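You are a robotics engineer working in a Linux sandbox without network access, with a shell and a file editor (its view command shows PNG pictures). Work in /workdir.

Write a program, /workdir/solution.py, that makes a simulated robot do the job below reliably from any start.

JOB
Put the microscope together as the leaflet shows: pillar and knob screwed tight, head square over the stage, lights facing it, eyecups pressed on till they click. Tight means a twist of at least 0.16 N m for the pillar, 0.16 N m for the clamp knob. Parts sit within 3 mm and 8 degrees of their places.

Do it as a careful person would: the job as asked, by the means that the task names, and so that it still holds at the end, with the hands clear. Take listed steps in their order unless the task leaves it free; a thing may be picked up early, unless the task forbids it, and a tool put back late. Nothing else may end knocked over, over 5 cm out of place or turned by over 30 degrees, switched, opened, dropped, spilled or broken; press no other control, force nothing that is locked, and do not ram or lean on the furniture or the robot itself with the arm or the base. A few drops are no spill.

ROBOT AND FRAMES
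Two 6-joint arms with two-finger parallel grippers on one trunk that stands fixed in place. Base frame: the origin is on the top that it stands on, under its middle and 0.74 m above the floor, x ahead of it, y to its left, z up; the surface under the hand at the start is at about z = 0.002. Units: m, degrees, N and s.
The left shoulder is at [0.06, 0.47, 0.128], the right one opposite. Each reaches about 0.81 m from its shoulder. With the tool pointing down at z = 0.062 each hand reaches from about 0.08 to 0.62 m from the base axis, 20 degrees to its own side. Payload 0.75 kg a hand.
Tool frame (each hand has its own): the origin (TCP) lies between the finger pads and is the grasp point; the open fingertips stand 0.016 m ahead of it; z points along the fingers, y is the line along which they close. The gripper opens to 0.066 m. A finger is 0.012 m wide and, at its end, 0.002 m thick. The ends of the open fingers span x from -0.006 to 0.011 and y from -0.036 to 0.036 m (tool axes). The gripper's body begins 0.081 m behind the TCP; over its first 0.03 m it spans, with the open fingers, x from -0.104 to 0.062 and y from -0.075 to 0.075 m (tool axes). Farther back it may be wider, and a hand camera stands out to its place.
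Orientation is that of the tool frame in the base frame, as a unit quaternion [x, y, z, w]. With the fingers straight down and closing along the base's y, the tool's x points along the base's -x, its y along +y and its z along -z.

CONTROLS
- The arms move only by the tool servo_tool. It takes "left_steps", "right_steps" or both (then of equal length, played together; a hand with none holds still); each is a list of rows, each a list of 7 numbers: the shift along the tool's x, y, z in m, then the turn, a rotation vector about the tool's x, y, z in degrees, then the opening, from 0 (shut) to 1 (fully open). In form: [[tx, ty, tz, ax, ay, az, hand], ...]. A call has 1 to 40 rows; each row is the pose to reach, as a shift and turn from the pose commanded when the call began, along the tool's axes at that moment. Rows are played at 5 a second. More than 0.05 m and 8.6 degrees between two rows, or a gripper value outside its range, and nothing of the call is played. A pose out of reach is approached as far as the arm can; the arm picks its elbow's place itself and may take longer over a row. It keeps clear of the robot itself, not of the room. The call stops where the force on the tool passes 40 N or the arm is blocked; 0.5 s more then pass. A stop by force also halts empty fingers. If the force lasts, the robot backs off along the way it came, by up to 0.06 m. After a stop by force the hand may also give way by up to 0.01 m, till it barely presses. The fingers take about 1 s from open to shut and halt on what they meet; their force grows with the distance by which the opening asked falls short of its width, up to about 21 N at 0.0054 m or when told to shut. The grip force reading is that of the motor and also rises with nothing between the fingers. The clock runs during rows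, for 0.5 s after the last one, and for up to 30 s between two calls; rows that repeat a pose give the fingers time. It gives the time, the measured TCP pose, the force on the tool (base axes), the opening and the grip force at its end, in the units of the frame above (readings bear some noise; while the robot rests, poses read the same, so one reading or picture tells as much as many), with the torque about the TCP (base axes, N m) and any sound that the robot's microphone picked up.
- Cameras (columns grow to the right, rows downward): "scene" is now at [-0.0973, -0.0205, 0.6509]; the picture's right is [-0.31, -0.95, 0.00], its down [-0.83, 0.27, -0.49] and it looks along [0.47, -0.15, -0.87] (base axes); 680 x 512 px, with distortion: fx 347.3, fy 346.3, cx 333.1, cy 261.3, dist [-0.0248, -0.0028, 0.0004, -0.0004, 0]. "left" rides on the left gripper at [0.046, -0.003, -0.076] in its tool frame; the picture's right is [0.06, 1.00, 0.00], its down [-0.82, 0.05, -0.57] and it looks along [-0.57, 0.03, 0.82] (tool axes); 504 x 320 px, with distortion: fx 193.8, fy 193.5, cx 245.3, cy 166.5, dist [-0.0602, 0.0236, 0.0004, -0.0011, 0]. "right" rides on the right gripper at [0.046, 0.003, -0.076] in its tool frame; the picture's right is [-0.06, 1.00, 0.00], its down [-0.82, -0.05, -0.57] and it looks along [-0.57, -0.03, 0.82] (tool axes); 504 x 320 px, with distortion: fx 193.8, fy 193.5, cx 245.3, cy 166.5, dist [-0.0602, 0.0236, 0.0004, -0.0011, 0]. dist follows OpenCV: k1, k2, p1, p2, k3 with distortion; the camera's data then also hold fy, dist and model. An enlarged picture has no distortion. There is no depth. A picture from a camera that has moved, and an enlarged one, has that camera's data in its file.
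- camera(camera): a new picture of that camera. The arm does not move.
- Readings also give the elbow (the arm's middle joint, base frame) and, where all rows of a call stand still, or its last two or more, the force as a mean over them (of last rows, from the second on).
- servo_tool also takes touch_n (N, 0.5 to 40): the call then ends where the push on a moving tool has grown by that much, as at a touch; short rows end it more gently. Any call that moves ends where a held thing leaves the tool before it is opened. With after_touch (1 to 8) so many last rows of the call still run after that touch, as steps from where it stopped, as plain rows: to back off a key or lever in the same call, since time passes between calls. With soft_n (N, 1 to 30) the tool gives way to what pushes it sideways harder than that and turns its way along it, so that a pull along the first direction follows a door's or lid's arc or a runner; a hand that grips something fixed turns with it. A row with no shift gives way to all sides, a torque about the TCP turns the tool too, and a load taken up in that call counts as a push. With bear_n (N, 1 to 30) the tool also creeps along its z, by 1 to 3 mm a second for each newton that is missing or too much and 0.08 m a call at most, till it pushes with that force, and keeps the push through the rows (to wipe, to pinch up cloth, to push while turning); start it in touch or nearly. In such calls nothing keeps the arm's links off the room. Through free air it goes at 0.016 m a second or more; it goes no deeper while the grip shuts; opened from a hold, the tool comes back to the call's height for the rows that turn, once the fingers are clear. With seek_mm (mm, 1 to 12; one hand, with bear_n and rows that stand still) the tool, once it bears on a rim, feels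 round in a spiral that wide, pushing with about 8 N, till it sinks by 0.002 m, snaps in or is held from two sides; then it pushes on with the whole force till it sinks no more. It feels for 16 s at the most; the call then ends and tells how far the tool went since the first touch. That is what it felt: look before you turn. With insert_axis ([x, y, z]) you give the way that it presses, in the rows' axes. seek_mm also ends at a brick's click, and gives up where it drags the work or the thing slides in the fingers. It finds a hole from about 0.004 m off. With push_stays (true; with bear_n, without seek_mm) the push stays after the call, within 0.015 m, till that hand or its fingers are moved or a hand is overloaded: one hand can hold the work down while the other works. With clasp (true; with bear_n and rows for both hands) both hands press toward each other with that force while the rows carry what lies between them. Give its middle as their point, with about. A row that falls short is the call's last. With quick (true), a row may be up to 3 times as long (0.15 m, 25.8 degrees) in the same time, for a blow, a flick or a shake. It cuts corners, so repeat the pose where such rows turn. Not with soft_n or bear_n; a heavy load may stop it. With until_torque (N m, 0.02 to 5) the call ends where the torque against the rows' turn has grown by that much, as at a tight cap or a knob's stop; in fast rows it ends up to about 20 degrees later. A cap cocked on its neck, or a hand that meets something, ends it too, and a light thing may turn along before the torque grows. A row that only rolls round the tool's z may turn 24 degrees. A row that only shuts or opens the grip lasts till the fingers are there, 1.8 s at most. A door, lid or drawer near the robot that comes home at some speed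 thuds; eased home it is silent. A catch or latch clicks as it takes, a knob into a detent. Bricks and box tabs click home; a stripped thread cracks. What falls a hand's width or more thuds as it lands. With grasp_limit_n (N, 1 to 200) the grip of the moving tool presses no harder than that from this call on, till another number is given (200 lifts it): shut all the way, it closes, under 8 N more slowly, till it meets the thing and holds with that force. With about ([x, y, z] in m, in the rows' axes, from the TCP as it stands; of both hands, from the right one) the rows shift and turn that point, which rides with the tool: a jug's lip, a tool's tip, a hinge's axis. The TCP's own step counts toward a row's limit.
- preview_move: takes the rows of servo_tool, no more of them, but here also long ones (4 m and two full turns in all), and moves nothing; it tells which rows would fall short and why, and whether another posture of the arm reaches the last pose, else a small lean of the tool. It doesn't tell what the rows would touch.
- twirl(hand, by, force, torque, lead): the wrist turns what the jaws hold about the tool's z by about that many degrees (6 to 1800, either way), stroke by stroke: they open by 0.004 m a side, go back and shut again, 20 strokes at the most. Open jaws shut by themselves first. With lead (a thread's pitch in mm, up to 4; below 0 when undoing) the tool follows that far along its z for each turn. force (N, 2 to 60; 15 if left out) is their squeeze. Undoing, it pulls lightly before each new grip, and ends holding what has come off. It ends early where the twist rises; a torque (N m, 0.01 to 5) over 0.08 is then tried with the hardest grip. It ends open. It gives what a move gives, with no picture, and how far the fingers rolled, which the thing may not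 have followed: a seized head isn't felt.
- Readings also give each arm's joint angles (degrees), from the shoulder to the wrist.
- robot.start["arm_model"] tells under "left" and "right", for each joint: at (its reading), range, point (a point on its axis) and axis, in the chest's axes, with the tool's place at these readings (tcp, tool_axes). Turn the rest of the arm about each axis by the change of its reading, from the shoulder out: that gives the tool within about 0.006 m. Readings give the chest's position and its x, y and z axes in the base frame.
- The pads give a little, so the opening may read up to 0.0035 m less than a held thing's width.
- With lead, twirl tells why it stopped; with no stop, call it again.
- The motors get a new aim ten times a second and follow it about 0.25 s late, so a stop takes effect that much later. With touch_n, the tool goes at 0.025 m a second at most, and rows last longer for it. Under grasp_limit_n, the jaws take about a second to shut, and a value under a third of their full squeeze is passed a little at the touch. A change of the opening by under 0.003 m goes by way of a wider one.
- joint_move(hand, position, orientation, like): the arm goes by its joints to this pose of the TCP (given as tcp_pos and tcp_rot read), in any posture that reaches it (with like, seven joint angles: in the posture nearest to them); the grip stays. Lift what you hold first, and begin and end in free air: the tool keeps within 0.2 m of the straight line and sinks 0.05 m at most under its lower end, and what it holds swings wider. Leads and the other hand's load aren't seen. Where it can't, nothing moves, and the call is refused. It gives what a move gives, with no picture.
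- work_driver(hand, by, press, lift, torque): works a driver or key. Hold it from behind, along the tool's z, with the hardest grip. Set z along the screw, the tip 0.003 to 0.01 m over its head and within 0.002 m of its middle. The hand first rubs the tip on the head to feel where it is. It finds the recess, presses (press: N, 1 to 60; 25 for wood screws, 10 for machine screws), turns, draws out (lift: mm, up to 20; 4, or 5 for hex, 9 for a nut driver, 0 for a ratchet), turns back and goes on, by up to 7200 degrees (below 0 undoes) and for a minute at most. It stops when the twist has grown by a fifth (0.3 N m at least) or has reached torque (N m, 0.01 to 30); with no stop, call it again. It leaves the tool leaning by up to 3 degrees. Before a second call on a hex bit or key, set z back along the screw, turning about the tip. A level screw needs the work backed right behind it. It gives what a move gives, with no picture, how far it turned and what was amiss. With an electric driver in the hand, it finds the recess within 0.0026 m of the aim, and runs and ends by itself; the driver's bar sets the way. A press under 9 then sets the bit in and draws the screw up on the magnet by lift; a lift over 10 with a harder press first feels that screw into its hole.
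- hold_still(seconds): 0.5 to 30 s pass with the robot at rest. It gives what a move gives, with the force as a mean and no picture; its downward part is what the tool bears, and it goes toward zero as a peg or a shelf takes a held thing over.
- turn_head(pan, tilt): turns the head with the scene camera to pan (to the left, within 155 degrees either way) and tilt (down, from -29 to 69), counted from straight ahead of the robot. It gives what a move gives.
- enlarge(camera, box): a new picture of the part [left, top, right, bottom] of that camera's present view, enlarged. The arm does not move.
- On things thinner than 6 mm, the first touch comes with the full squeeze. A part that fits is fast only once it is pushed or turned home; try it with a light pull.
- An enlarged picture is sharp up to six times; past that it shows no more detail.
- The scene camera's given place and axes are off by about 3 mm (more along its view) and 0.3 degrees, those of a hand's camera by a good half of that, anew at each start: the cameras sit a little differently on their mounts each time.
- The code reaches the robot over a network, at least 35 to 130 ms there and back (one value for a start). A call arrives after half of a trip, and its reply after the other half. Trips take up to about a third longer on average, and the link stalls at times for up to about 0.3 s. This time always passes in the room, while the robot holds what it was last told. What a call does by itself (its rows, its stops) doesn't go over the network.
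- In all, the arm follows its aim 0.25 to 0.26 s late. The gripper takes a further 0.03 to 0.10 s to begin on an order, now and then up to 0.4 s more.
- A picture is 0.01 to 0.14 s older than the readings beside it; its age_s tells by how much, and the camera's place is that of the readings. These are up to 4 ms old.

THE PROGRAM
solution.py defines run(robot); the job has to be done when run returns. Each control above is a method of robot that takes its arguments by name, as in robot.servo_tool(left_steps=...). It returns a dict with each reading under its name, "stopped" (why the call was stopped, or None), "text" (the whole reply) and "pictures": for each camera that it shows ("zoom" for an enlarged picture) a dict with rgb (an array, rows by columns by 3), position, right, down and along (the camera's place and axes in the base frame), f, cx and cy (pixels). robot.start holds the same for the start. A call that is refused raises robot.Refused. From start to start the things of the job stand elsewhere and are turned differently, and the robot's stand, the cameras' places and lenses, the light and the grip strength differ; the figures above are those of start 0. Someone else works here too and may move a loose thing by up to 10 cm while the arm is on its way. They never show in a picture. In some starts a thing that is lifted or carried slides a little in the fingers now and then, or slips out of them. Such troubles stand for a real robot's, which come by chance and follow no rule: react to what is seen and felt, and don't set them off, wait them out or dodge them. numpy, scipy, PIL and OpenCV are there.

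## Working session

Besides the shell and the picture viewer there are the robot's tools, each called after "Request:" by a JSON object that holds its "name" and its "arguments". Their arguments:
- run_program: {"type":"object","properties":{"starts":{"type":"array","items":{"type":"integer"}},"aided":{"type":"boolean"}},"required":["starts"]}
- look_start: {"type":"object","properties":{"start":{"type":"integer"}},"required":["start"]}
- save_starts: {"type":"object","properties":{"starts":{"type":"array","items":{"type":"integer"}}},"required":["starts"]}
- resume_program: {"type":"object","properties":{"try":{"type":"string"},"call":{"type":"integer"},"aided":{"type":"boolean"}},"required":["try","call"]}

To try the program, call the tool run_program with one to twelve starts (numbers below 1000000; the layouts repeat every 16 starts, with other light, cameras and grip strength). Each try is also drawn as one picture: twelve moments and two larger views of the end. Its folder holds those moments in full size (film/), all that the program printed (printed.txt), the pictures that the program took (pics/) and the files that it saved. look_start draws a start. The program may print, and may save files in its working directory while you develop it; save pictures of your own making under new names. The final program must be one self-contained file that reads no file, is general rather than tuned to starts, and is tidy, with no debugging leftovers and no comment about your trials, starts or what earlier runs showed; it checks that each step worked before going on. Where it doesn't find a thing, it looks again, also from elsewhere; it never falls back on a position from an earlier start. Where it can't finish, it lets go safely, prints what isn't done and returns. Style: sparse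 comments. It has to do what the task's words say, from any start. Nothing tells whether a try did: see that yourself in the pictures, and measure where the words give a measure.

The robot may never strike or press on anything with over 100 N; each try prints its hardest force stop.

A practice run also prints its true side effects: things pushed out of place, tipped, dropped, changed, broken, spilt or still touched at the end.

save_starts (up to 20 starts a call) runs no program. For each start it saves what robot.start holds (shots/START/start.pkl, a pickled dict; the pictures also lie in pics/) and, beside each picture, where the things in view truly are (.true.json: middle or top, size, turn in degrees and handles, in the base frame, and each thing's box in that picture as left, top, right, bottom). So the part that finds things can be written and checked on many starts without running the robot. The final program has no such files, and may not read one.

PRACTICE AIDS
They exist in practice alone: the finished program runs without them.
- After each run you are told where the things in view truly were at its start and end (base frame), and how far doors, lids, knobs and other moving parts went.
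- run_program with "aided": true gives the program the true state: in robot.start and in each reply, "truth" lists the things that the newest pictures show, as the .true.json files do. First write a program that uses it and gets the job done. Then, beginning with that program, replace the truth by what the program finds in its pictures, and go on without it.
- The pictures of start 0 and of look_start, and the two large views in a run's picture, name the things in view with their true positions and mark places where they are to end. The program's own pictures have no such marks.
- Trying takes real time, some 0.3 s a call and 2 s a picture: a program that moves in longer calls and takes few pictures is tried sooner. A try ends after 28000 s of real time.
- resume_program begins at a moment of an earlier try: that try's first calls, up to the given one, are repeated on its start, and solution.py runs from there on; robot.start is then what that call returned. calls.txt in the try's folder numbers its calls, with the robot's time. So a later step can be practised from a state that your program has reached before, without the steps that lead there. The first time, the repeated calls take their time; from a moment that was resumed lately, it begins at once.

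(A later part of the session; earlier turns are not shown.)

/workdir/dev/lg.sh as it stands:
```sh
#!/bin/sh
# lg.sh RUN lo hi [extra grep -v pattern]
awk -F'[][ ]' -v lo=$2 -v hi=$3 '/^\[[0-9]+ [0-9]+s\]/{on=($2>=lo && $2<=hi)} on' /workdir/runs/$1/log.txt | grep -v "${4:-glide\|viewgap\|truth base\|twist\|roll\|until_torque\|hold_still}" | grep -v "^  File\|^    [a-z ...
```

```bash
cd /workdir; cat src/i_bench.py
```

```text
# ---------------------------------------------------------------- seeing the bench

AREA = (0.04, 0.62, -0.6, 0.27)
SIGHT = (-0.05, 0.76, -0.68, 0.36)
PARK = {'left': (0.27, 0.45, 0.3), 'right': (0.27, -0.56, 0.3)}
LOOKOUTS = [('right', 0.24, -0.46), ('right', 0.44, -0.42), ('right', 0.2, -0.22), ('left', 0.26, 0.2), ('right', 0.42, -0.16)]
BASE_DOUBT = doubt((1, 1, 0.1), (0.05, 0.05, 0.5))


class Lost(Trouble):
    def __init__(self, part, how='is not where it was'):
        super().__init__(f'the {part.kind} {how}')
        self.part = part


def stack_doubts(host):
    """How a fitted part and those that carry it may have moved on one another."""
    if host.parent is None:
        return {host: BASE_DOUBT} if host.mesh else {}
    swivel = host.T[:3, :3] @ SLEEVE if host.kind == 'bracket' else np.zeros(3)
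    return {host: doubt(0.5, (0.5, 0.5, 2.5), pivot=swivel)} | stack_doubts(host.parent)


def held_doubt(arm, slip=1.0):
    """How a part can have moved between the fingers."""
    pivot = apply(arm.T, vec(0, 0, 0.01)) - arm.held.T[:3, 3]
    return doubt(vec(2.5 * slip, 0.3, 2.5 * slip), vec(0.4, 6 * slip, 0.6), arm.T, pivot)


def find_slip(arm, views, others):
    """Tells whether the views show the held part better after a slide between the fingers, and takes that up."""
    part, before = arm.held, arm.held.local
    weights = [np.sqrt(colour_share(view, part, others)[1] + 0.01) for view in views]
    score = lambda: np.average([quality(view, part, others) for view in views], weights=weights)
    best = (score() + 0.05, before)
    for turn, x, z in itertools.product(range(-45, 46, 15), (-0.006, 0, 0.006), (0, 0.006, 0.012)):
        part.local = shift(x, 0, z) @ turned(before, EY, turn, vec(0, 0, 0.008))
        fit(views, [part], {part: held_doubt(arm)}, others, (5, 3, 1.5), most=100)
        best = max(best, (score() - abs(turn) / 1000, part.local), key=lambda b: b[0])
    part.local = best[1]
    return best[1] is not before


def pointing_down(side, place):
    place = vec(*place)
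    return pose(tool_axes(-EZ, level(heading(place - SHOULDER[side]) + 90)), place)


def corners(body):
    return apply(body.T, body.mesh.points[::5])


def blot(image, top, bodies):
    for body in bodies:
        hull = cv2.convexHull(top.project(apply(body.T, body.mesh.points)).astype(np.int32))
        cv2.fillConvexPoly(image, hull, 0)
        cv2.polylines(image, [hull], True, 0, 9)
    return image


def leaflet_dots(top, bodies):
    """Points on the sheets that lean against the wall, and on the wall behind them."""
    rgb = top.rgb
    paper = (np.ptp(rgb, axis=2) < 0.2 * rgb.max(2)).astype(np.uint8)
    paper = cv2.morphologyEx(paper, cv2.MORPH_CLOSE, np.ones((9, 9)))
    paper = blot(paper, top, [b for b in bodies if b.kind in ('base', 'head', 'bracket', 'pillar')])
    paper = cv2.morphologyEx(paper, cv2.MORPH_OPEN, np.ones((60, 50)))
    labels = cv2.connectedComponents(paper)[1]
    paper = np.isin(labels, labels[0][labels[0] > 0])
    paper[int((SIGHT[1] - 0.36) * MAP_SCALE):] = False
    u = np.arange(0, paper.shape[1], 5)
    u = u[paper[:, u].any(0)]
    if not len(u):
        return np.zeros((0, 3))
    feet = np.column_stack([SIGHT[1] - (len(paper) - paper[::-1, u].argmax(0)) / MAP_SCALE, SIGHT[3] - u / MAP_SCALE, 0 * u])
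    sheets = feet[:, None] + np.linspace(0, 1, 60)[:, None] * vec(0.16, 0, 0.27)
    wall = np.stack(np.meshgrid(np.percentile(feet[:, 0], 50) + 0.16, np.arange(-0.7, 0.5, 0.01), np.arange(0, 0.6, 0.01)), -1)
    return np.vstack([sheets.reshape(-1, 3), wall.reshape(-1, 3)])


def neighbour_dots(top):
    """Points round the instruments and the shelf that line the wall on the next desk, to the right of the mat."""
    r, g, b = np.moveaxis(top.rgb, 2, 0)
    v, u = np.nonzero(cv2.morphologyEx(((g > 1.25 * r) & (g > b)).astype(np.uint8), cv2.MORPH_OPEN, np.ones((25, 25))))
    if not len(u):
        return np.zeros((0, 3))
    corner = vec(SIGHT[1] - v.max() / MAP_SCALE, SIGHT[3] - u.max() / MAP_SCALE, 0)
    return corner + Mesh(block((315, -350, 0), (560, -55, 95), ROBOT), block((440, -350, 0), (560, -50, 450), ROBOT)).dots(8 * MM)


def bare_spots(top, bodies):
    """Places on the table, each with the distance to the nearest edge that is not one of these bodies'."""
    smooth = cv2.GaussianBlur(top.rgb, (0, 0), 1.2)
    slope = np.linalg.norm(np.dstack([cv2.Sobel(smooth, -1, *d) for d in ((1, 0), (0, 1))]), axis=2)
    plain = (blot(slope, top, bodies) < 0.25) & top.seen
    clear = cv2.distanceTransform(plain.astype(np.uint8), cv2.DIST_L2, 5) / MAP_SCALE
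    places = np.array([(x, y, 0) for x in np.arange(0.1, 0.5, 0.02) for y in np.arange(-0.5, 0.11, 0.02)])
    u, v = top.project(places).astype(int).T
    return places, clear[v, u]


class Bench:
    """Keeps track of the parts and the hands by what the cameras show."""

    def __init__(self, robot):
        self.robot = robot
        self.arms = {side: Arm(robot, side) for side in ('right', 'left')}
        self.missing = [Body(MESHES[kind], kind=kind) for kind, n in COUNT.items() for _ in range(n)]
        self.base = self.missing[0]
        self.parts, self.inspected, self.shunned, self.refuted = [], [], [], []
        self.walls, self.scene = np.zeros((0, 3)), None

    def loose(self):
        return [p for p in self.parts if p.parent is None and p.kind in PINCHES]

    def room(self, *without):
        return Room([p for p in self.parts if p not in without], self.walls, self.scene.T[:3, 3], self.shunned)

    def robot_bodies(self, whole=False):
        return [Body(MAST)] + [b for arm in self.arms.values() for b in [arm.hand] + arm.fingers + (arm.links() if whole else [])]

    def carry(self, arm, T):
        room = self.room(arm.held)
        stations = route(room, arm, T)
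        if not stations:
            arm.follow(arm.paced(escape(room, arm), 0.02))
            stations = route(room, arm, T)
        if not stations:
            raise Trouble(f'the {arm.side} arm has no clear way')
        arm.follow(arm.paced(stations, 0.03 if arm.held else 0.04))

    def roomy(self, arm, T):
        q = arm.joints(T)
        return q is not None and self.room().clearance(arm, q) > 0.012

    def park(self, arm):
        T = pointing_down(arm.side, PARK[arm.side])
        if norm(arm.T[:3, 3] - T[:3, 3]) > 0.05:
            self.carry(arm, T)

    def take_turn(self, arm):
        for other in self.arms.values():
            if other is not arm:
                self.park(other)
        if not arm.calibrated:
            self.calibrate(arm)

    def chart(self):
        views = [self.scene.view(balance=not self.parts)]
        x0, x1, y0, y1 = AREA
        box = zoom_box(views[0], np.array([[x, y, z] for x in (x0, x1) for y in (y0, y1) for z in (0, 0.1)]), 0)
        return views + self.scene.tiles(box, 3, 3)

    def survey(self):
        """Clears the view, finds the parts, and corrects the scene camera's place by them."""
        for arm in self.arms.values():
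            out = arm.T[:3, 3] - SHOULDER[arm.side]
            lifted = SHOULDER[arm.side] * (1, 1, 0) + level(heading(out)) * min(norm(out[:2]), 0.38) + EZ * max(0.3, arm.T[2, 3])
            stations = [arm.near(pointing_down(arm.side, p)) for p in (lifted, PARK[arm.side])]
            arm.follow(arm.paced([arm.q] + stations, 0.04))
        for pan, tilt in (-22, 56), (-32, 52), (-12, 60):
            self.robot.turn_head(pan=pan, tilt=tilt)
            self.scene = Eye(self.robot, 'scene', self.robot.camera(camera='scene')['pictures']['scene'])
            views = self.chart()
            self.find(map_of(views, SIGHT, self.walls), AREA, mishaps=False)
            if self.base in self.parts:
                break
        else:
            raise Trouble('the base was not found')
        free = {p: lying_doubt(p) for p in self.parts}
        free[self.base], free[self.scene] = doubt((6, 6, 0.1), (0.05, 0.05, 5)), doubt(4, 0.4)
        fit(views[1:] + self.scene.zoom(corners(self.base)), self.parts, free, reaches=(3, 2, 1.2, 1))
        top = map_of(views, SIGHT, self.walls)
        self.walls = np.vstack([leaflet_dots(top, self.parts), neighbour_dots(top)])
        self.inspected = [p for p in self.parts if p.kind in SQUAT]
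        self.find(map_of(views, SIGHT, self.walls))
        self.spots = bare_spots(top, self.parts)

    def find(self, top, area=SIGHT, mishaps=True):
        """Takes up those of the missing parts that the map shows."""
        wanted = [p.kind for p in self.missing if p.parent is None]
        if not wanted:
            return
        maps, offers = edge_maps(top), [guess for guess in self.guesses() if guess[0] in wanted]
        for kind in dict.fromkeys(wanted):
            offers += [(kind, T, -0.05 * (k > 0)) for k, poses in enumerate(self.lies(top, maps, kind, area, mishaps)) for T in poses
                       if self.base in self.missing or grounded(kind, T, self.base)]
        for body in detect(top, wanted, self.parts + self.robot_bodies(), offers, self.refuted):
            part = next(p for p in self.missing if p.kind == body.kind and p.parent is None)
            part.T = resting('base', EZ, heading(body.T[:3, 0]), body.middle, TABLE) if part is self.base else body.T
            self.parts += [p for p in self.missing if p.rides_on(part)]
            self.missing = [p for p in self.missing if p not in self.parts]

    def lies(self, top, maps, kind, area, mishaps):
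        """Lists of likely poses: as the part usually rests, and after a mishap as it may have fallen, on the base or by the mast."""
        yield scan(top, maps, kind, USUAL[kind], area, 0.001)
        if mishaps and kind in PINCHES:
            x, y, _ = self.base.middle
            for up in FALLEN[kind]:
                yield scan(top, maps, kind, [up], area, 0.001)
            yield scan(top, maps, kind, USUAL[kind] + FALLEN[kind], (x - 0.1, x + 0.1, y - 0.1, y + 0.1), 0.021)
            yield [resting(kind, EZ, 0, level(a) * d * MM) for a in range(-130, 131, 10) for d in (34, 42, 50, 58) if kind == 'plate']

    def guesses(self):
        return [(p.kind, p.T, 0.01) for p in self.missing if p.local[:3, 3].any()]

    def forget(self, part):
        part.attach(None)
        self.missing += [p for p in self.parts if p.rides_on(part)]
        self.parts = [p for p in self.parts if p not in self.missing]
        self.inspected = [p for p in self.inspected if p in self.parts]

    def strays(self, view, least, parts):
        """The parts that the view should show plainly, but does not."""
        others = self.parts + self.robot_bodies(whole=True)
        return [p for p in parts if colour_share(view, p, others)[1] > (0.3 if p is self.base else 0.8) and quality(view, p, others) < least]

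    def watch(self):
        for part in self.strays(self.scene.view(), 0.3, self.loose() + [self.base]):
            raise Lost(part)

    def verify(self, top, parts, doubts, least=0.5):
        """Follows the parts that have moved a little, and forgets those that are gone."""
        for part in self.strays(top, 0.65, parts):
            fit([top], list(doubts(part)), doubts(part), self.parts, (5, 3, 1.5))
        for part in self.strays(top, least, parts):
            self.forget(part)

    def review(self):
        """Looks the bench over again, and finds the parts that are no longer where they were."""
        for arm in self.arms.values():
            self.park(arm)
        top = map_of(self.chart(), SIGHT, self.walls)
        self.verify(top, [self.base] * (self.base in self.parts), lambda part: {part: BASE_DOUBT / 4})
        if self.base in self.missing:
            self.find(top, mishaps=False)
        self.verify(top, [p for p in self.parts if p.parent and p.rides_on(self.base)], stack_doubts, 0.35)
        self.verify(top, [p for p in self.parts if p.parent is None and p is not self.base], lambda part: {part: 4 * lying_doubt(part)})
        self.find(top)
        self.spots = bare_spots(top, self.parts)

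    def search(self, kind):
        """Looks for a part with the hands' cameras, from one place after another."""
        part = next(p for p in self.missing if p.kind == kind)
        aim = part.middle if part.local[:3, 3].any() else vec(0.35, -0.15, 0)
        for side, x, y in sorted(LOOKOUTS, key=lambda at: abs(norm(aim[:2] - at[1:]) - 0.22)):
            arm = self.arms[side]
            T = pose(tool_axes(-EZ, level(heading(aim - (x, y, 0)) + 90)), (x, y, 0.3))
            if arm.held or not self.roomy(arm, T):
                continue
            self.take_turn(arm)
            arm.opening = WIDEST
            self.carry(arm, T)
            views = [arm.eye.view()]
            views += arm.eye.tiles([0, 0, *views[0].size], 2, 2)
            self.align(arm, views[0])
            self.find(map_of(views, SIGHT, self.walls))
            if sum(p.kind == kind for p in self.missing) == 0 or part in self.parts:
                return
        raise Trouble(f'the {kind} is nowhere to be seen')

    def calibrate(self, arm):
        """Finds where the hand truly is, from over the table, and where its camera sits on it."""
        aim = self.base.middle if arm.side == 'right' else vec(0.24, 0.1, 0)
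        arm.opening = WIDEST
        self.carry(arm, pointing_down(arm.side, aim * (1, 1, 0) + (0, -0.04 if arm.side == 'right' else 0.04, 0.24)))
        wide = arm.eye.view(balance=True)
        tips = np.vstack([apply(f.T, np.array([[0, 0, 0.016], [0, 0, -0.02]])) for f in arm.fingers])
        fit(arm.eye.zoom(tips, 25), arm.fingers, {arm.eye: doubt(1.5, 0.1)}, reaches=(3, 2, 1))
        covariance = self.align(arm, wide)[1]
        if covariance is None:
            raise Trouble(f'the {arm.side} camera does not show the parts')
        arm.learn(covariance)
        arm.calibrated = True

    def sight(self, arm, views, landmarks, subjects, reaches, priors):
        """Fits the hand and the subjects, allowing for small errors in the landmarks' places."""
        loose = {b: doubt(2, 2) if b.kind == 'light' else doubt(0.8, 0.5) for b in landmarks if b not in subjects and b is not self.base}
        kept = {b: b.local for b in loose}
        share, covariance = fit(views, [b for b in dict.fromkeys([*subjects, *landmarks]) if b.mesh], {arm.hand: arm.doubt()} | subjects | loose,
                                self.parts + self.robot_bodies(), reaches, priors, most=160)
        for b, local in kept.items():
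            b.local = local
        return share, covariance[:6, :6]

    def align(self, arm, view):
        """Corrects the hand's pose by all that its camera shows."""
        shown = [p for p in self.parts if not p.rides_on(arm.hand) and view.shows(view.project(p.middle), -40)]
        prior, best = arm.T, (0.0, arm.T, None)
        root, chance = np.linalg.cholesky(np.linalg.inv(arm.doubt())), np.random.default_rng(0)
        reaches = (10, 5, 2.5, 1.5) if arm.calibrated else (25, 15, 8, 4, 2)
        for attempt in range(12 if shown else 0):
            arm.hand.T = moved(prior, root @ chance.normal(size=6) * (attempt > 0))
            share, covariance = self.sight(arm, [view], shown, {}, reaches, {arm.hand: prior})
            best = max(best, (share, arm.T, covariance), key=lambda b: b[0])
            if best[0] > (0.6 if arm.calibrated else 0.7) - 0.02 * attempt:
                break
        arm.hand.T = best[1] if best[0] > 0.35 else prior
        return shown, best[2] if best[0] > 0.35 else None

    def portrait(self, part):
        """The scene camera's view of a resting part, for use when a hand hides it."""
        views = self.scene.zoom(corners(part), 14)
        for view in views:
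            view.robot_then = [Body(b.mesh, b.T) for b in self.robot_bodies(whole=True)]
        return views

    def inspect(self, part):
        """Finds how a part lies and how high, by looking at it from a second place."""
        arms = sorted(self.arms.values(), key=lambda arm: norm(part.middle - SHOULDER[arm.side]) + 0.15 * (arm.side == 'left'))
        for arm, (short, height) in itertools.product(arms, ((0.04, 0.2), (0.1, 0.2), (0.06, 0.27), (0.14, 0.28))):
            foot = SHOULDER[arm.side] * (1, 1, 0)
            out = (part.middle - foot) * (1, 1, 0)
            T = pointing_down(arm.side, foot + unit(out) * np.clip(norm(out) - short, 0.2, 0.47) + EZ * height)
            if self.roomy(arm, T):
                self.take_turn(arm)
                earlier = self.portrait(part)
                self.carry(arm, T)
                self.look(arm, {part: lying_doubt(part) / 9}, corners(part), earlier)
                break
        self.inspected.append(part)

    def ground(self, part):
        """Brings a part that seems to be sunk in the table back up, along the scene camera's line of sight."""
        back = self.scene.T[:3, 3] - part.middle
        part.T = shift(back / back[2] * max(-1.5 * MM - lowest(part), 0)) @ part.T

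    def look(self, arm, subjects, focus, earlier=None, least=0.42):
        """Fits the hand and the subjects (a dict of their information matrices) to close views of the focus points."""
        wide = arm.eye.view()
        close = arm.eye.zoom(focus, 25)
        far = self.scene.zoom(focus, 14) if earlier is None else earlier
        priors = {b: b.local for b in [arm.hand, self.scene, *subjects]}
        shown = self.align(arm, wide)[0]
        views, others = [wide] + close + far, self.parts + self.robot_bodies()
        for part in subjects:
            if part.kind == 'light' or part.kind in SQUAT and part.parent is None and part not in self.inspected:
                find_lie(part, subjects[part], views, others)
                priors[part] = part.local
        fit([wide] + far, list(subjects), subjects, others, (8, 5, 3), priors)
        parallax = {self.scene: doubt(0.1, 0.1, pivot=self.base.middle - self.scene.T[:3, 3])} if far else {}
        covariance = self.sight(arm, views, shown, subjects | parallax, (3, 1.8, 1), priors)[1]
        score = lambda body: max(quality(v, body, others) for v in views if not v.robot_then)
        if arm.held in subjects and score(arm.held) < 0.72 and find_slip(arm, [wide] + far, others):
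            priors[arm.held] = arm.held.local
            covariance = self.sight(arm, views, shown, subjects | parallax, (3, 1.8, 1), priors)[1]
        lost = [b for b, need in zip(subjects, (least, 0.3)) if score(b) < need]
        if lost:
            for b, local in priors.items():
                b.local = local
            raise Lost(lost[0])
        arm.learn(covariance)
        for part in set(subjects) & set(self.loose()):
            self.ground(part)
```

```bash
cd /workdir; cat dev/drops.py dev/hook.py | head -220; for s in 130 131 135 139; do echo "== $s"; grep -E "VERDICT|INJECT|Setback" runs/042_start$s/log.txt | cut -c1-190; done
```

```text
# ---- drop tests without assembly, development only
KINDS = ['plate', 'light', 'pillar', 'bracket', 'knob', 'head', 'eyepiece', 'eyecup']
class Ready(Exception): pass
_choose = Job.choose
def choose(self, seats):
    part, move, direct = _choose(self, seats)
    if direct: raise Ready(part, move)
    return part, move, direct
Job.choose = choose
def run(robot):
    robot = Spy(robot); chance = np.random.default_rng(int(robot.start['pictures']['scene']['rgb'].sum()))
    job = Job(robot); job.survey(); results = []
    for kind in KINDS:
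        seats = [s for s in job.seats if s.kind == kind]; dropped = False; trouble = None; setbacks = 0; job.shuffles = 0; verdict = 'FAILED'; t0 = Spy.t
        Spy.base = Spy.n
        for _ in range(12):
            try:
                if trouble: job.recover(trouble)
                trouble = None
                held = [a for a in job.arms.values() if a.held]
                if held: job.put_aside(held[0]); continue
                if dropped and any(p.kind == kind for p in job.missing): job.search(kind); continue
                if dropped:
                    job.latest = target
                job.fill(seats)
            except Ready as r:
                part, move = r.args
                if dropped and part is not target: verdict = 'OTHER'; break
                try:
                    if dropped:
                        job.approach(part, move); job.back_off(move.arm); verdict = 'ready'; log('READY', kind); break
                    job.pick(part, move); arm = move.arm; job.lift(arm, 0.03)
                    seat = min(seats, key=lambda s: norm(s.T[:3, 3] - move.end[:3, 3]))
                    path = arm.paced(route(job.room(part), arm, raised(move.end, seat.entry + 0.02) @ inv(part.local)), 0.03)
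                    arm.follow(path[:max(1, int(len(path) * chance.uniform(0.1, 1.0 if kind in ('plate', 'light', 'pillar') else 0.8)))])
                    log('INJECT drop', kind, part.middle * 1000, 'lowest', round(lowest(part) * 1000))
                    arm.servo([[0] * 6 + [1]] * 2); arm.grip(0); dropped, target = True, part; job.intent = None
                    trouble = Trouble('injected drop'); t0 = Spy.t
                except Misjudged: job.intent = None
                except (Trouble, robot.Refused) as e: trouble = e; setbacks += 1
            except Misjudged: job.intent = None
            except (Trouble, robot.Refused) as e:
                trouble = e; setbacks += 1
            except Exception:
                log(traceback.format_exc()); trouble = Trouble('crash'); setbacks += 1
            if setbacks > 2 or 'nowhere' in str(trouble) or 'no place' in str(trouble): break
        if trouble:
            try: job.recover(trouble)
            except Exception: log('recover failed', traceback.format_exc())
        results.append(f'{kind}:{verdict}{"" if dropped else "(undropped)"}/{setbacks}/{Spy.t - t0:.0f}s'); log('VERDICT', results[-1])
    job.leave(); print(' '.join(results)); log('END')


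# ---- development only
import pickle, os, time, glob, traceback
np.set_printoptions(precision=1, suppress=True, linewidth=200)
KIND={'microscope base':'base','gooseneck light':'light','stage plate':'plate','focus bracket':'bracket','microscope head':'head','eyepiece':'eyepiece','pillar':'pillar','clamp knob':'knob','eyecup':'eyecup'}
LOG = open('log.txt', 'w')
def log(*a): print(f'[{Spy.n} {Spy.t:.0f}s]', *a, file=LOG, flush=True)
class Spy:
    n = 0; t = 0; truth = []; views = []
    def __init__(self, robot): self.r = robot; self.start = robot.start; self.Refused = robot.Refused
    def __getattr__(self, name):
        def call(**k):
            if Spy.n > 1700: raise RuntimeError('too many calls')
            try: r = getattr(self.r, name)(**k)
            except self.Refused as e:
                Spy.n += 1; log('REFUSED', name, e); raise
            Spy.n += 1; Spy.t = r.get('time_s', Spy.t)
            if r.get('truth') and k.get('camera') == 'scene':
                Spy.truth = r['truth']
            if name not in ('camera', 'enlarge', 'turn_head'):
                extra = {a: np.round(b, 2).tolist() if isinstance(b, list) else b for a, b in k.items() if not a.endswith('steps') and a not in ('grasp_limit_n', 'insert_axis')}
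                s = 'left' if 'left_steps' in k or k.get('hand') == 'left' else 'right'
                keep = [l for l in r['text'].splitlines() if not l.startswith(('left_', 'right_', 'left joints', 'right joints', 'chest', 'head pan', 'truth', 'time_s'))]
                if extra or r.get('stopped') or keep:
                    log('    >', name, extra, 'F', r.get(s + '_mean force', r[s + '_force']), 'Tq', r[s + '_torque'], 'w', r[s + '_grip_width'], '|', ' / '.join(keep)[:400])
            return r
        return call
def draw(view, bodies, others=(), k=1):
    im = (np.clip(view.rgb * 0.85, 0, 1) ** 0.7 * 255).astype(np.uint8)
    im = cv2.resize(im, None, fx=k, fy=k, interpolation=cv2.INTER_CUBIC)
    for b in bodies:
        o = Outline(view, b, list(bodies) + list(others), spacing=5, most=500)
        o.search(3)
        for p, t, fa in zip(o.at, o.match(1.2)[1], o.faint):
            cv2.circle(im, tuple(np.round(((p + .5) * k - .5) * 16).astype(int)), 12, ((0, 255, 255) if fa else (0, 255, 0)) if t > .25 else ((255, 0, 255) if fa else (255, 0, 0)), -1, cv2.LINE_AA, 4)
    return im
def strip(ims, name, h=320):
    ims = [cv2.resize(i, (i.shape[1] * h // i.shape[0], h), interpolation=cv2.INTER_AREA) for i in ims]
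    cv2.imwrite(name, np.hstack(ims)[..., ::-1])
def pr(d): return f'{d[:3] * 1000} {np.degrees(d[3:])}'
def wrap_log(cls, name, after=None, before=None):
    f = getattr(cls, name)
    def g(self, *a, **k):
        t0 = time.process_time()
        if before: before(self, *a, **k)
        r = f(self, *a, **k)
        if after:
            cpu = time.process_time() - t0
            log(name, after(self, r, *a), f'cpu {cpu:.0f}' * (cpu > 3))
        return r
    setattr(cls, name, g)
wrap_log(Bench, 'sight', before=lambda s, arm, views, *a: setattr(Spy, 'views', views))
_look = Bench.look
def look(self, arm, subjects, *a, **k):
    T0 = arm.T; L = {b: b.local for b in subjects}; q = None
    try:
        _look(self, arm, subjects, *a, **k)
        q = {b: max(quality(v, b, self.parts + self.robot_bodies()) for v in Spy.views if not v.robot_then) for b in subjects}
        log('  look', arm.side[0], 'hand', pr(gap(T0, arm.T)), '|', ' | '.join(f'{b.kind} q={q[b]:.2f} {pr(gap(L[b], b.local))}' for b in subjects))
        return q
    finally:
        strip([draw(v, self.parts + arm.fingers, self.robot_bodies()) for v in Spy.views], f'look{Spy.n:04d}{"x" * (q is None)}.jpg')
Bench.look = look
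_map_of = map_of
def map_of(*a):
    Spy.top = _map_of(*a); return Spy.top
def show_map(s, r, *a):
    strip([draw(Spy.top, s.parts, s.robot_bodies())], f'map{Spy.n:04d}.jpg', 800)
    return 'missing ' + str([p.kind for p in s.missing])
def mv(m): return f'{m.arm.side} lean {m.grasp.lean} depth {m.grasp.depth} open {m.grasp.opening*1000:.0f} ' + (f'q {m.arm.joints(m.start @ m.grasp.tool)}' if m.start is not None else '') + (f' -> {m.arm.joints(m.end @ m.grasp.tool)} end {m.end[:3,3]*1000}' if m.end is not None else '') if m.arm else 'none'
def truth(bench, parts):
    if not Spy.truth: return
    bench.robot.camera(camera='scene')
    for p in parts:
        ts = [t for t in Spy.truth if KIND.get(t['name']) == p.kind]
        if ts:
            t = min(ts, key=lambda t: norm(vec(*t['centre']) - p.middle))
            log('      truth', p.kind, 'est-true', (p.middle - t['centre']) * 1000, 'true', t['centre'], 'yaw', t.get('yaw'), f'(est {heading(p.T[:3,0]):.1f})', 'tilt', t.get('tilt'), f'(est {angle(p.T[:3,2],EZ):.1f})', t.get('foot_top_z'))
for n in 'survey', 'review', 'search': wrap_log(Bench, n, show_map)
wrap_log(Bench, 'calibrate', lambda s, r, arm: f'{arm.side} {arm.error[:6]} {arm.error[6:9]*1000} eye {arm.eye.local[:3,3]*1000}')
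wrap_log(Bench, 'inspect', lambda s, r, p: truth(s, [p]))
wrap_log(Handler, 'plan', lambda s, r, part, *a: f'{part.kind} at {part.middle*1000} cost {r[0]:.2f} direct {r[2]} ' + mv(r[1]))
wrap_log(Handler, 'aside', lambda s, r, part, *a: f'{part.kind} at {part.middle*1000} up {np.round(part.T[2,:3],2).tolist()} ' + mv(r) + (f' up {np.round(r.end[2,:3],2).tolist()}' if r.arm else ''))
wrap_log(Handler, 'pick', lambda s, r, part, m: f'{part.kind} width {m.arm.width*1000:.1f} of {m.grasp.width*1000:.1f}')
wrap_log(Handler, 'lower', lambda s, r, *a: f'{r*1000:.1f}', before=lambda s, arm, *a, **k: (log('  before lower: in hand', arm.held.local[:3,3]*1000, np.degrees(np.arcsin(arm.held.local[:2,2]))), truth(s, [arm.held, s.base])))
wrap_log(Handler, 'set_down', lambda s, r, arm, T: truth(s, [s.latest]))
wrap_log(Job, 'catches', lambda s, r, *a: r)
wrap_log(Job, 'click', lambda s, r, *a: r)
wrap_log(Job, 'screw', lambda s, r, *a: r)
wrap_log(Job, 'fasten', lambda s, r, arm, seat: (truth(s, [seat.part, s.base]), seat.kind, seat.miss(seat.part)[0] * 1000, np.round(seat.miss(seat.part)[1:], 1), [(t.kind, t.miss(t.part, True)[0] * 1000, round(t.miss(t.part, True)[2], 1)) for t in s.seats if t.part and t.kind in ('head', 'bracket')])[1:])
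wrap_log(Job, 'recover', before=lambda s, e: log('RECOVER', repr(e), ' < '.join(f'{f.name}:{f.lineno}' for f in traceback.extract_tb(e.__traceback__)[::-1] if f.name != 'g')) or save(s, 'recover'))
wrap_log(Job, 'fill', before=lambda s, seats: (log('==== STEP', seats[0].kind), save(s, 'step_' + seats[0].kind)))
wrap_log(Job, 'refasten', before=lambda s, seat: (log('==== REFASTEN', seat.kind), save(s, 'refasten_' + seat.kind)))
wrap_log(Job, 'tighten', lambda s, r, arm, seat: (r, seat.turned, np.round(arm.drags, 2).tolist(), yaws(s)), before=lambda s, arm, seat: log('tighten from', seat.turned, yaws(s)))
wrap_log(Job, 'square', lambda s, r, arm, seat: (s.head.miss(s.head.part, True)[0] * 1000, s.head.miss(s.head.part, True)[2]))
wrap_log(Arm, 'twist', lambda s, r, d: f'{d} q5 {s.q[5]:.1f} -> {r:.2f}')
def yaws(b):
    if not Spy.truth: return ''
    b.robot.camera(camera='scene')
    return {t['name'].split()[-1]: t['yaw'] for t in Spy.truth if t['name'] in ('clamp knob', 'focus bracket', 'pillar', 'microscope base')}
wrap_log(Handler, 'drag', lambda s, r, part: part.middle * 1000, before=lambda s, part: log('DRAG', part.middle * 1000))
_find_slip = find_slip
def find_slip(arm, *a):
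    L = arm.held.local; r = _find_slip(arm, *a); log('  find_slip', arm.held.kind, r, pr(gap(L, arm.held.local))); return r
wrap_log(Arm, 'roll', lambda s, r, *a: f'{r} q5 {s.q[5]:.0f} T {s.T[:3,3]*1000} tq {s.torque[2]} F {s.force} w {s.width*1000:.1f}')
_find_lie = find_lie
def find_lie(part, *a):
    T = part.T; _find_lie(part, *a); turn = np.degrees(norm(gap(T, part.T)[3:])) if part.kind == 'light' else angle(T[:3, 2], part.T[:3, 2])
    if abs(turn) > 15: log('  find_lie turned', part.kind, round(turn), 'up', np.round(part.T[2, :3], 2).tolist(), 'lowest', round(lowest(part) * 1000, 1))
_escape = escape
def escape(room, arm):
    r = _escape(room, arm); log('ESCAPE', arm.q, '->', r[-1], room.clearance(arm, arm.q), room.clearance(arm, r[-1])); return r
Misjudged.__init__ = lambda s: log('MISJUDGED')
_glide = Arm.glide
def glide(self, T, *a, **k):
    d0 = gap(self.T, T); _glide(self, T, *a, **k); log('      glide', pr(d0), '->', pr(gap(self.T, T)), 'F', self.force)
Arm.glide = glide
ALL_MESHES = dict(MESHES, palm=PALM, f0=FINGERS[0], f1=FINGERS[1], link=LINK)
def save(bench, name):
    class P(pickle.Pickler):
        def persistent_id(self, o):
            if isinstance(o, Spy): return ('robot',)
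            if isinstance(o, Mesh): return ('mesh', [k for k, m in ALL_MESHES.items() if m is o][0])
            if isinstance(o, type) and o.__name__ in globals() and globals()[o.__name__] is o and o.__module__ == Bench.__module__: return ('cls', o.__name__)
    with open(f'{name}_{Spy.n}.pkl', 'wb') as f: P(f).dump(bench)
def load(robot, path):
    class U(pickle.Unpickler):
        def persistent_load(self, p): return robot if p[0] == 'robot' else ALL_MESHES[p[1]] if p[0] == 'mesh' else globals()[p[1]]
    path = glob.glob('/workdir/runs/' + path)[0]
    b = U(open(path, 'rb')).load(); Spy.n = int(path.split('_')[-1][:-4])
    r = robot.hold_still(seconds=0.5)
    for arm in b.arms.values(): old = arm.q; arm.read(r); arm.aim = arm.aim + arm.q - old
    return b
RESUME = None
_run = run
def run(robot):
    robot = Spy(robot)
    try:
        if RESUME:
            job = load(robot, RESUME); job.assemble(); job.leave()
        else: _run(robot)
    except Exception:
        log(traceback.format_exc()); raise
    log('END')
== 130
[38 53s] INJECT drop plate [251.7  64.8  39.8] lowest 36
[107 129s] VERDICT plate:ready/1/73s
[163 196s] INJECT drop light [ 212.4 -146.1  102.9] lowest 69
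[250 301s] VERDICT light:FAILED/3/101s
[302 373s] INJECT drop pillar [ 312.5 -173.7  129.8] lowest 56
[445 529s] VERDICT pillar:ready/1/153s
[460 548s] INJECT drop bracket [ 303.5 -280.6  181.1] lowest 157
[496 576s] VERDICT bracket:FAILED/1/25s
[513 590s] VERDICT knob:FAILED(undropped)/1/13s
[530 602s] VERDICT head:FAILED(undropped)/1/13s
[547 615s] VERDICT eyepiece:FAILED(undropped)/1/12s
[564 628s] VERDICT eyecup:FAILED(undropped)/1/13s
== 131
[34 47s] INJECT drop plate [190.1  57.9  51.2] lowest 47
[99 120s] VERDICT plate:ready/1/70s
[147 174s] INJECT drop light [ 363.  -286.6  178.1] lowest 150
[249 305s] VERDICT light:ready/1/128s
[263 323s] INJECT drop pillar [ 256.3 -173.6  113.1] lowest 39
[309 369s] VERDICT pillar:ready/0/43s
[324 385s] INJECT drop bracket [ 416.4 -317.7  133. ] lowest 111
[721 843s] VERDICT bracket:FAILED/2/455s
[764 889s] INJECT drop knob [ 414.5 -336.2   84.9] lowest 73
[1083 1325s] VERDICT knob:FAILED/2/433s
[1097 1338s] INJECT drop head [ 361.5 -197.9  176.9] lowest 125
[1202 1465s] VERDICT head:FAILED/3/124s
[1255 1535s] INJECT drop eyepiece [ 272.3 -296.7  105. ] lowest 85
[1361 1646s] VERDICT eyepiece:ready/1/108s
[1374 1659s] INJECT drop eyecup [ 363.2 -193.4  198.4] lowest 189
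[1437 1713s] VERDICT eyecup:ready/1/51s
== 135
[47 71s] INJECT drop plate [ 307. -193.   70.] lowest 66
[104 130s] VERDICT plate:FAILED/1/56s
[157 203s] INJECT drop light [ 269.1 -221.5   82.5] lowest 52
[223 286s] VERDICT light:ready/1/80s
[241 305s] INJECT drop pillar [ 425.3 -127.5  128. ] lowest 54
[423 502s] VERDICT pillar:ready/2/194s
[437 518s] INJECT drop bracket [ 377.6 -259.1  213.8] lowest 191
[816 913s] VERDICT bracket:FAILED/1/391s
[831 931s] INJECT drop knob [355.7 -86.3 154.4] lowest 143
[901 1002s] VERDICT knob:ready/1/68s
[916 1017s] INJECT drop head [ 315.9 -421.1  103.4] lowest 51
[1021 1124s] VERDICT head:ready/1/103s
[1057 1157s] INJECT drop eyepiece [389.1 -44.7 145.4] lowest 126
[1191 1297s] VERDICT eyepiece:ready/2/136s
[1209 1315s] INJECT drop eyecup [421.1 -78.  165.3] lowest 156
[1315 1428s] VERDICT eyecup:ready/1/110s
== 139
[39 58s] INJECT drop plate [214.1 -11.9  91.6] lowest 86
[105 132s] VERDICT plate:ready/1/71s
[155 200s] INJECT drop light [ 327.8 -156.7  117.6] lowest 82
[252 322s] VERDICT light:ready/1/119s
[313 400s] INJECT drop pillar [ 394.2 -160.   122.8] lowest 49
[354 444s] VERDICT pillar:ready/1/40s
[435 529s] INJECT drop bracket [ 282.1 -156.6  159.2] lowest 136
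[536 661s] VERDICT bracket:FAILED/3/129s
[591 746s] INJECT drop knob [383.7 -82.7 150.5] lowest 139
[669 834s] VERDICT knob:ready/1/85s
[725 920s] INJECT drop head [ 215.3 -330.2  134.9] lowest 83
[792 1016s] VERDICT head:FAILED/3/92s
[806 1039s] INJECT drop eyepiece [ 311.1 -302.    78.1] lowest 58
[872 1113s] VERDICT eyepiece:OTHER/1/70s
[887 1131s] INJECT drop eyecup [ 398.3 -138.9  204.4] lowest 195
[957 1206s] VERDICT eyecup:ready/1/71s
```

```bash
cd /workdir; W=210 dev/lg.sh 042_start130 458 500 glide | head -30; echo; W=210 dev/lg.sh 042_start131 324 722 'glide|  look|    >|before lower|truth base' | head -50
```

```text
[460 548s] INJECT drop bracket [ 303.5 -280.6  181.1] lowest 157
[461 549s]     > servo_tool {} F [-2.43, -1.72, -2.17] Tq [0.01, 0.0, 0.01] w 0.0655 | heard: thud
[462 551s] RECOVER Trouble('injected drop') 
[463 552s]     > hold_still {'seconds': 0.5} F [-1.92, -0.94, -1.84] Tq [-0.03, -0.05, 0.04] w 0.0 | 
[466 557s]     > hold_still {'seconds': 0.5} F [-2.95, -1.74, -3.03] Tq [0.02, -0.07, 0.04] w 0.0 | 
[479 564s] review missing [] 
[479 564s] aside bracket at [ 299.7 -569.9  284.2] up [0.01, 0.23, 0.97] none 
[479 564s] aside bracket at [ 299.7 -569.9  284.2] up [0.01, 0.23, 0.97] none 
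[479 564s] aside bracket at [ 299.7 -569.9  284.2] up [0.01, 0.23, 0.97] none 
[479 564s] RECOVER Trouble('there is no place for the bracket') put_aside:1932 < run:2494
[480 568s]     > hold_still {'seconds': 0.5} F [2.88, -1.02, 2.6] Tq [0.01, 0.05, 0.06] w 0.0 | 
[483 573s]     > hold_still {'seconds': 0.5} F [-2.76, 1.3, -4.23] Tq [-0.04, -0.05, 0.02] w 0.0 | 
[496 576s] review missing [] 
[496 576s] VERDICT bracket:FAILED/1/25s
[496 576s] aside bracket at [ 298.5 -571.7  279.8] up [0.0, 0.25, 0.97] none 
[496 576s] aside bracket at [ 298.5 -571.7  279.8] up [0.0, 0.25, 0.97] none 
[496 576s] aside bracket at [ 298.5 -571.7  279.8] up [0.0, 0.25, 0.97] none 
[496 576s] RECOVER Trouble('there is no place for the bracket') put_aside:1932 < run:2494
[497 581s]     > hold_still {'seconds': 0.5} F [2.8, -0.87, 2.3] Tq [0.04, 0.02, -0.07] w 0.0 | 
[500 586s]     > hold_still {'seconds': 0.5} F [-3.02, 0.42, -3.93] Tq [-0.03, -0.1, 0.07] w 0.0 | 

[324 385s] INJECT drop bracket [ 416.4 -317.7  133. ] lowest 111
[326 388s] RECOVER Trouble('injected drop') 
[327 389s]     > hold_still {'seconds': 0.5} F [-4.02, -1.54, -0.97] Tq [0.01, 0.06, -0.02] w 0.0 | 
[329 393s]       glide [ 0.  0. 65.] [0. 0. 0.] -> [-1.8 -0.2 -1.9] [-0.2  0.4 -0.3] F [-0.7  0.1 -3.6]
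[330 394s]     > hold_still {'seconds': 0.5} F [-0.89, 0.02, -3.18] Tq [0.07, -0.04, -0.01] w 0.0 | 
[341 397s] review missing [] cpu 5
[341 397s] aside bracket at [ 240.1 -546.1  285.4] up [-0.01, 0.15, 0.99] right lean 7.5 depth 10.0 open 48  -> [ 75.5  11.6 113.8   6.8  55.   75. ] end [  58.5 -120.     2. ] up [-0.0, 0.0, 1.0] 
[345 410s]       glide [-2.9 -0.2 -0. ] [-0.  -0.2  0.3] -> [0.9 0.2 0.2] [ 0.1 -0.1  0. ] F [ 2.5  4.9 -1.1]
[348 410s]   find_slip bracket False [0. 0. 0.] [0. 0. 0.]
[349 415s]     > servo_tool {'bear_n': 2} F [1.43, 2.81, 0.05] Tq [-0.04, 0.02, 0.03] w 0.0 | 
[352 419s]       glide [ 4.9 -0.4 41.1] [0. 0. 0.] -> [ 2.4 -1.1 -3.5] [-0.2  0.5  0.3] F [-0.6  0.9 -2.1]
[355 419s] RECOVER Lost('the bracket is not where it was') look:1703 < look:2385 < set_down:1893 < put_aside:1931 < run:2494
[356 421s]     > hold_still {'seconds': 0.5} F [-0.05, 0.82, -2.32] Tq [0.03, 0.04, 0.02] w 0.0476 | 
[359 424s]     > hold_still {'seconds': 0.5} F [0.5, 2.19, 0.02] Tq [-0.07, -0.02, -0.01] w 0.0476 | 
[370 428s] review missing [] cpu 21
[370 428s] ==== STEP bracket
[374 453s]   look r hand [-0.4 -0.9 -1.6] [-0.   0.  -0.1] | bracket q=0.95 [ 0.3 -0.6 -1.1] [ 0.2 -0.3  0.1]
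[375 453s]       truth bracket est-true [ 1.8  3.2 -2.4] true [0.449, -0.339, 0.032] yaw -84.0 (est -88.8) tilt 90 (est 89.9) [-0.002, 0.065]
[375 453s] inspect None 
[375 453s] plan bracket at [ 450.8 -335.8   29.6] cost inf direct True none 
[375 453s] plan bracket at [ 450.8 -335.8   29.6] cost inf direct True none 
[375 453s] aside bracket at [ 450.8 -335.8   29.6] up [-1.0, -0.03, 0.0] right lean -30 depth 10.0 open 51 q [  9.   17.7 110.   33.9  50.9 -96.7] -> [  71.9   15.5  113.6   30.1   63.4 -121.3] end [ 141.5 -142
[380 459s]   look r hand [-0.  -0.2 -0.4] [0.2 0.3 0.4] | bracket q=0.75 [-0.2  0.  -0. ] [-0.2 -0.3 -0.3]
[381 461s]       glide [  2.4  22.3 -37.3] [-0.1 -0.5 -0.8] -> [ 0.1 -0.3 -0.3] [-0.  -0.2 -0.4] F [1.3 0.4 1.9]
[383 461s]   look r hand [ 0.3  1.  -0.5] [ 0.2 -0.3  0.1] | bracket q=0.68 [ 0.1 -0.2  0.9] [-0.6  0.9  0.1]
[384 464s]       glide [  0.3   4.4 -10.5] [-0.9  1.  -0.3] -> [-1.1  0.2  1. ] [-0.3  0.2  0.3] F [-3.5 -1.6  0.8]
[385 464s]       glide [-1.1  0.7  0.1] [-0.3  0.2  0.3] -> [-0.7 -0.  -0.2] [-0.1  0.1 -0.1] F [-4.6 -0.2  0. ]
[386 466s]       glide [-0.6  2.3 -4.7] [-0.1  0.1 -0.1] -> [-0.1 -0.1 -0.9] [ 0.1 -0.2  0. ] F [ 0.5 -0.9  2.2]
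[387 467s] pick bracket width 44.8 of 42.4 
[388 469s]       glide [ 0.  0. 30.] [0. 0. 0.] -> [1.8 0.9 3.9] [ 0.7 -0.6 -0.1] F [ 0.  -0.3 -5.6]
[394 475s]   find_slip bracket False [0. 0. 0.] [0. 0. 0.]
[394 475s]   look r hand [ 1.3 -0.2  0.5] [ 0.1 -0.1  0. ] | bracket q=0.68 [ 0.8  0.  -0.1] [-0.1 -0.  -0. ]
[394 475s]   before lower: in hand [ 53.7  22.  -23.7] [ -0.  -89.9]
[395 475s]       truth bracket est-true [1.1 3.3 1.6] true [0.101, -0.123, 0.054] yaw 154.0 (est 108.4) tilt 89 (est 89.8) [0.021, 0.087]
[395 475s]       truth base est-true [ 1.8  3.1 -2. ] true [0.345, -0.174, 0.019] yaw -92.0 (est -92.1) tilt 0 (est 0.0) [0.002, 0.035]
[396 479s]       glide [ -2.1  -0.2 -15.6] [-0.2 -0.1 -0.1] -> [-0.5 -1.1  0.5] [-0.   0.3  0. ] F [0.1 1.1 0.5]
[397 481s]       glide [-0.5 -1.1 -7.5] [-0.   0.3  0. ] -> [ 0.5 -0.8 -3.9] [-0.5 -0.3  0.3] F [ 1.7  0.4 10.2]
[398 482s]     > servo_tool {'bear_n': 2} F [0.05, 2.13, 2.57] Tq [0.06, 0.05, 0.02] w 0.0444 | 
[398 482s] lower 2.5 
[401 486s]       glide [31.1 -0.1 53.5] [0. 0. 0.] -> [-3.  -0.1 -3.6] [-0.   0.   0.1] F [ 0.5 -0.4 -2.7]
[404 486s]   look r hand [-0.1  1.2  2.3] [-0.2 -0.   0.5] | bracket q=0.76 [-0.  -1.1  1. ] [ 0.6 -2.4  0.2]
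[405 486s]       truth bracket est-true [0.2 4.5 2.5] true [0.099, -0.126, 0.03] yaw 8.0 (est 14.0) tilt 90 (est 89.4) [-0.004, 0.063]
[405 486s] set_down None cpu 3
[405 486s] ==== STEP bracket
[405 486s] plan bracket at [  99.2 -121.5   32.5] cost inf direct True none 
[405 486s] plan bracket at [  99.2 -121.5   32.5] cost inf direct True none 
[405 486s] aside bracket at [  99.2 -121.5   32.5] up [-1.0, -0.04, 0.01] right lean 15 depth 10.0 open 58 q [ 80.6  10.1 117.1  14.3  53.6  76. ] -> [  89.9    7.3  121.   -19.    43.4 -103.5] end [  52.9 -121
[411 495s]   look r hand [-1.3 -0.3 -1.2] [ 0.3 -0.2 -0.6] | bracket q=0.82 [ 0.1 -0.2  1.6] [ 0.9 -2.1  0.2]
[412 497s]       glide [ -7.9  -0.6 -39.6] [ 0.6 -1.8  0.5] -> [0.2 0.4 2.1] [0.3 0.1 0.1] F [1.3 0.4 2. ]
[414 497s]   look r hand [0.7 0.1 0.7] [0.1 0.5 0. ] | bracket q=0.73 [ 0.1 -0.3 -4.8] [-0.8  2.1 -0.2]
```

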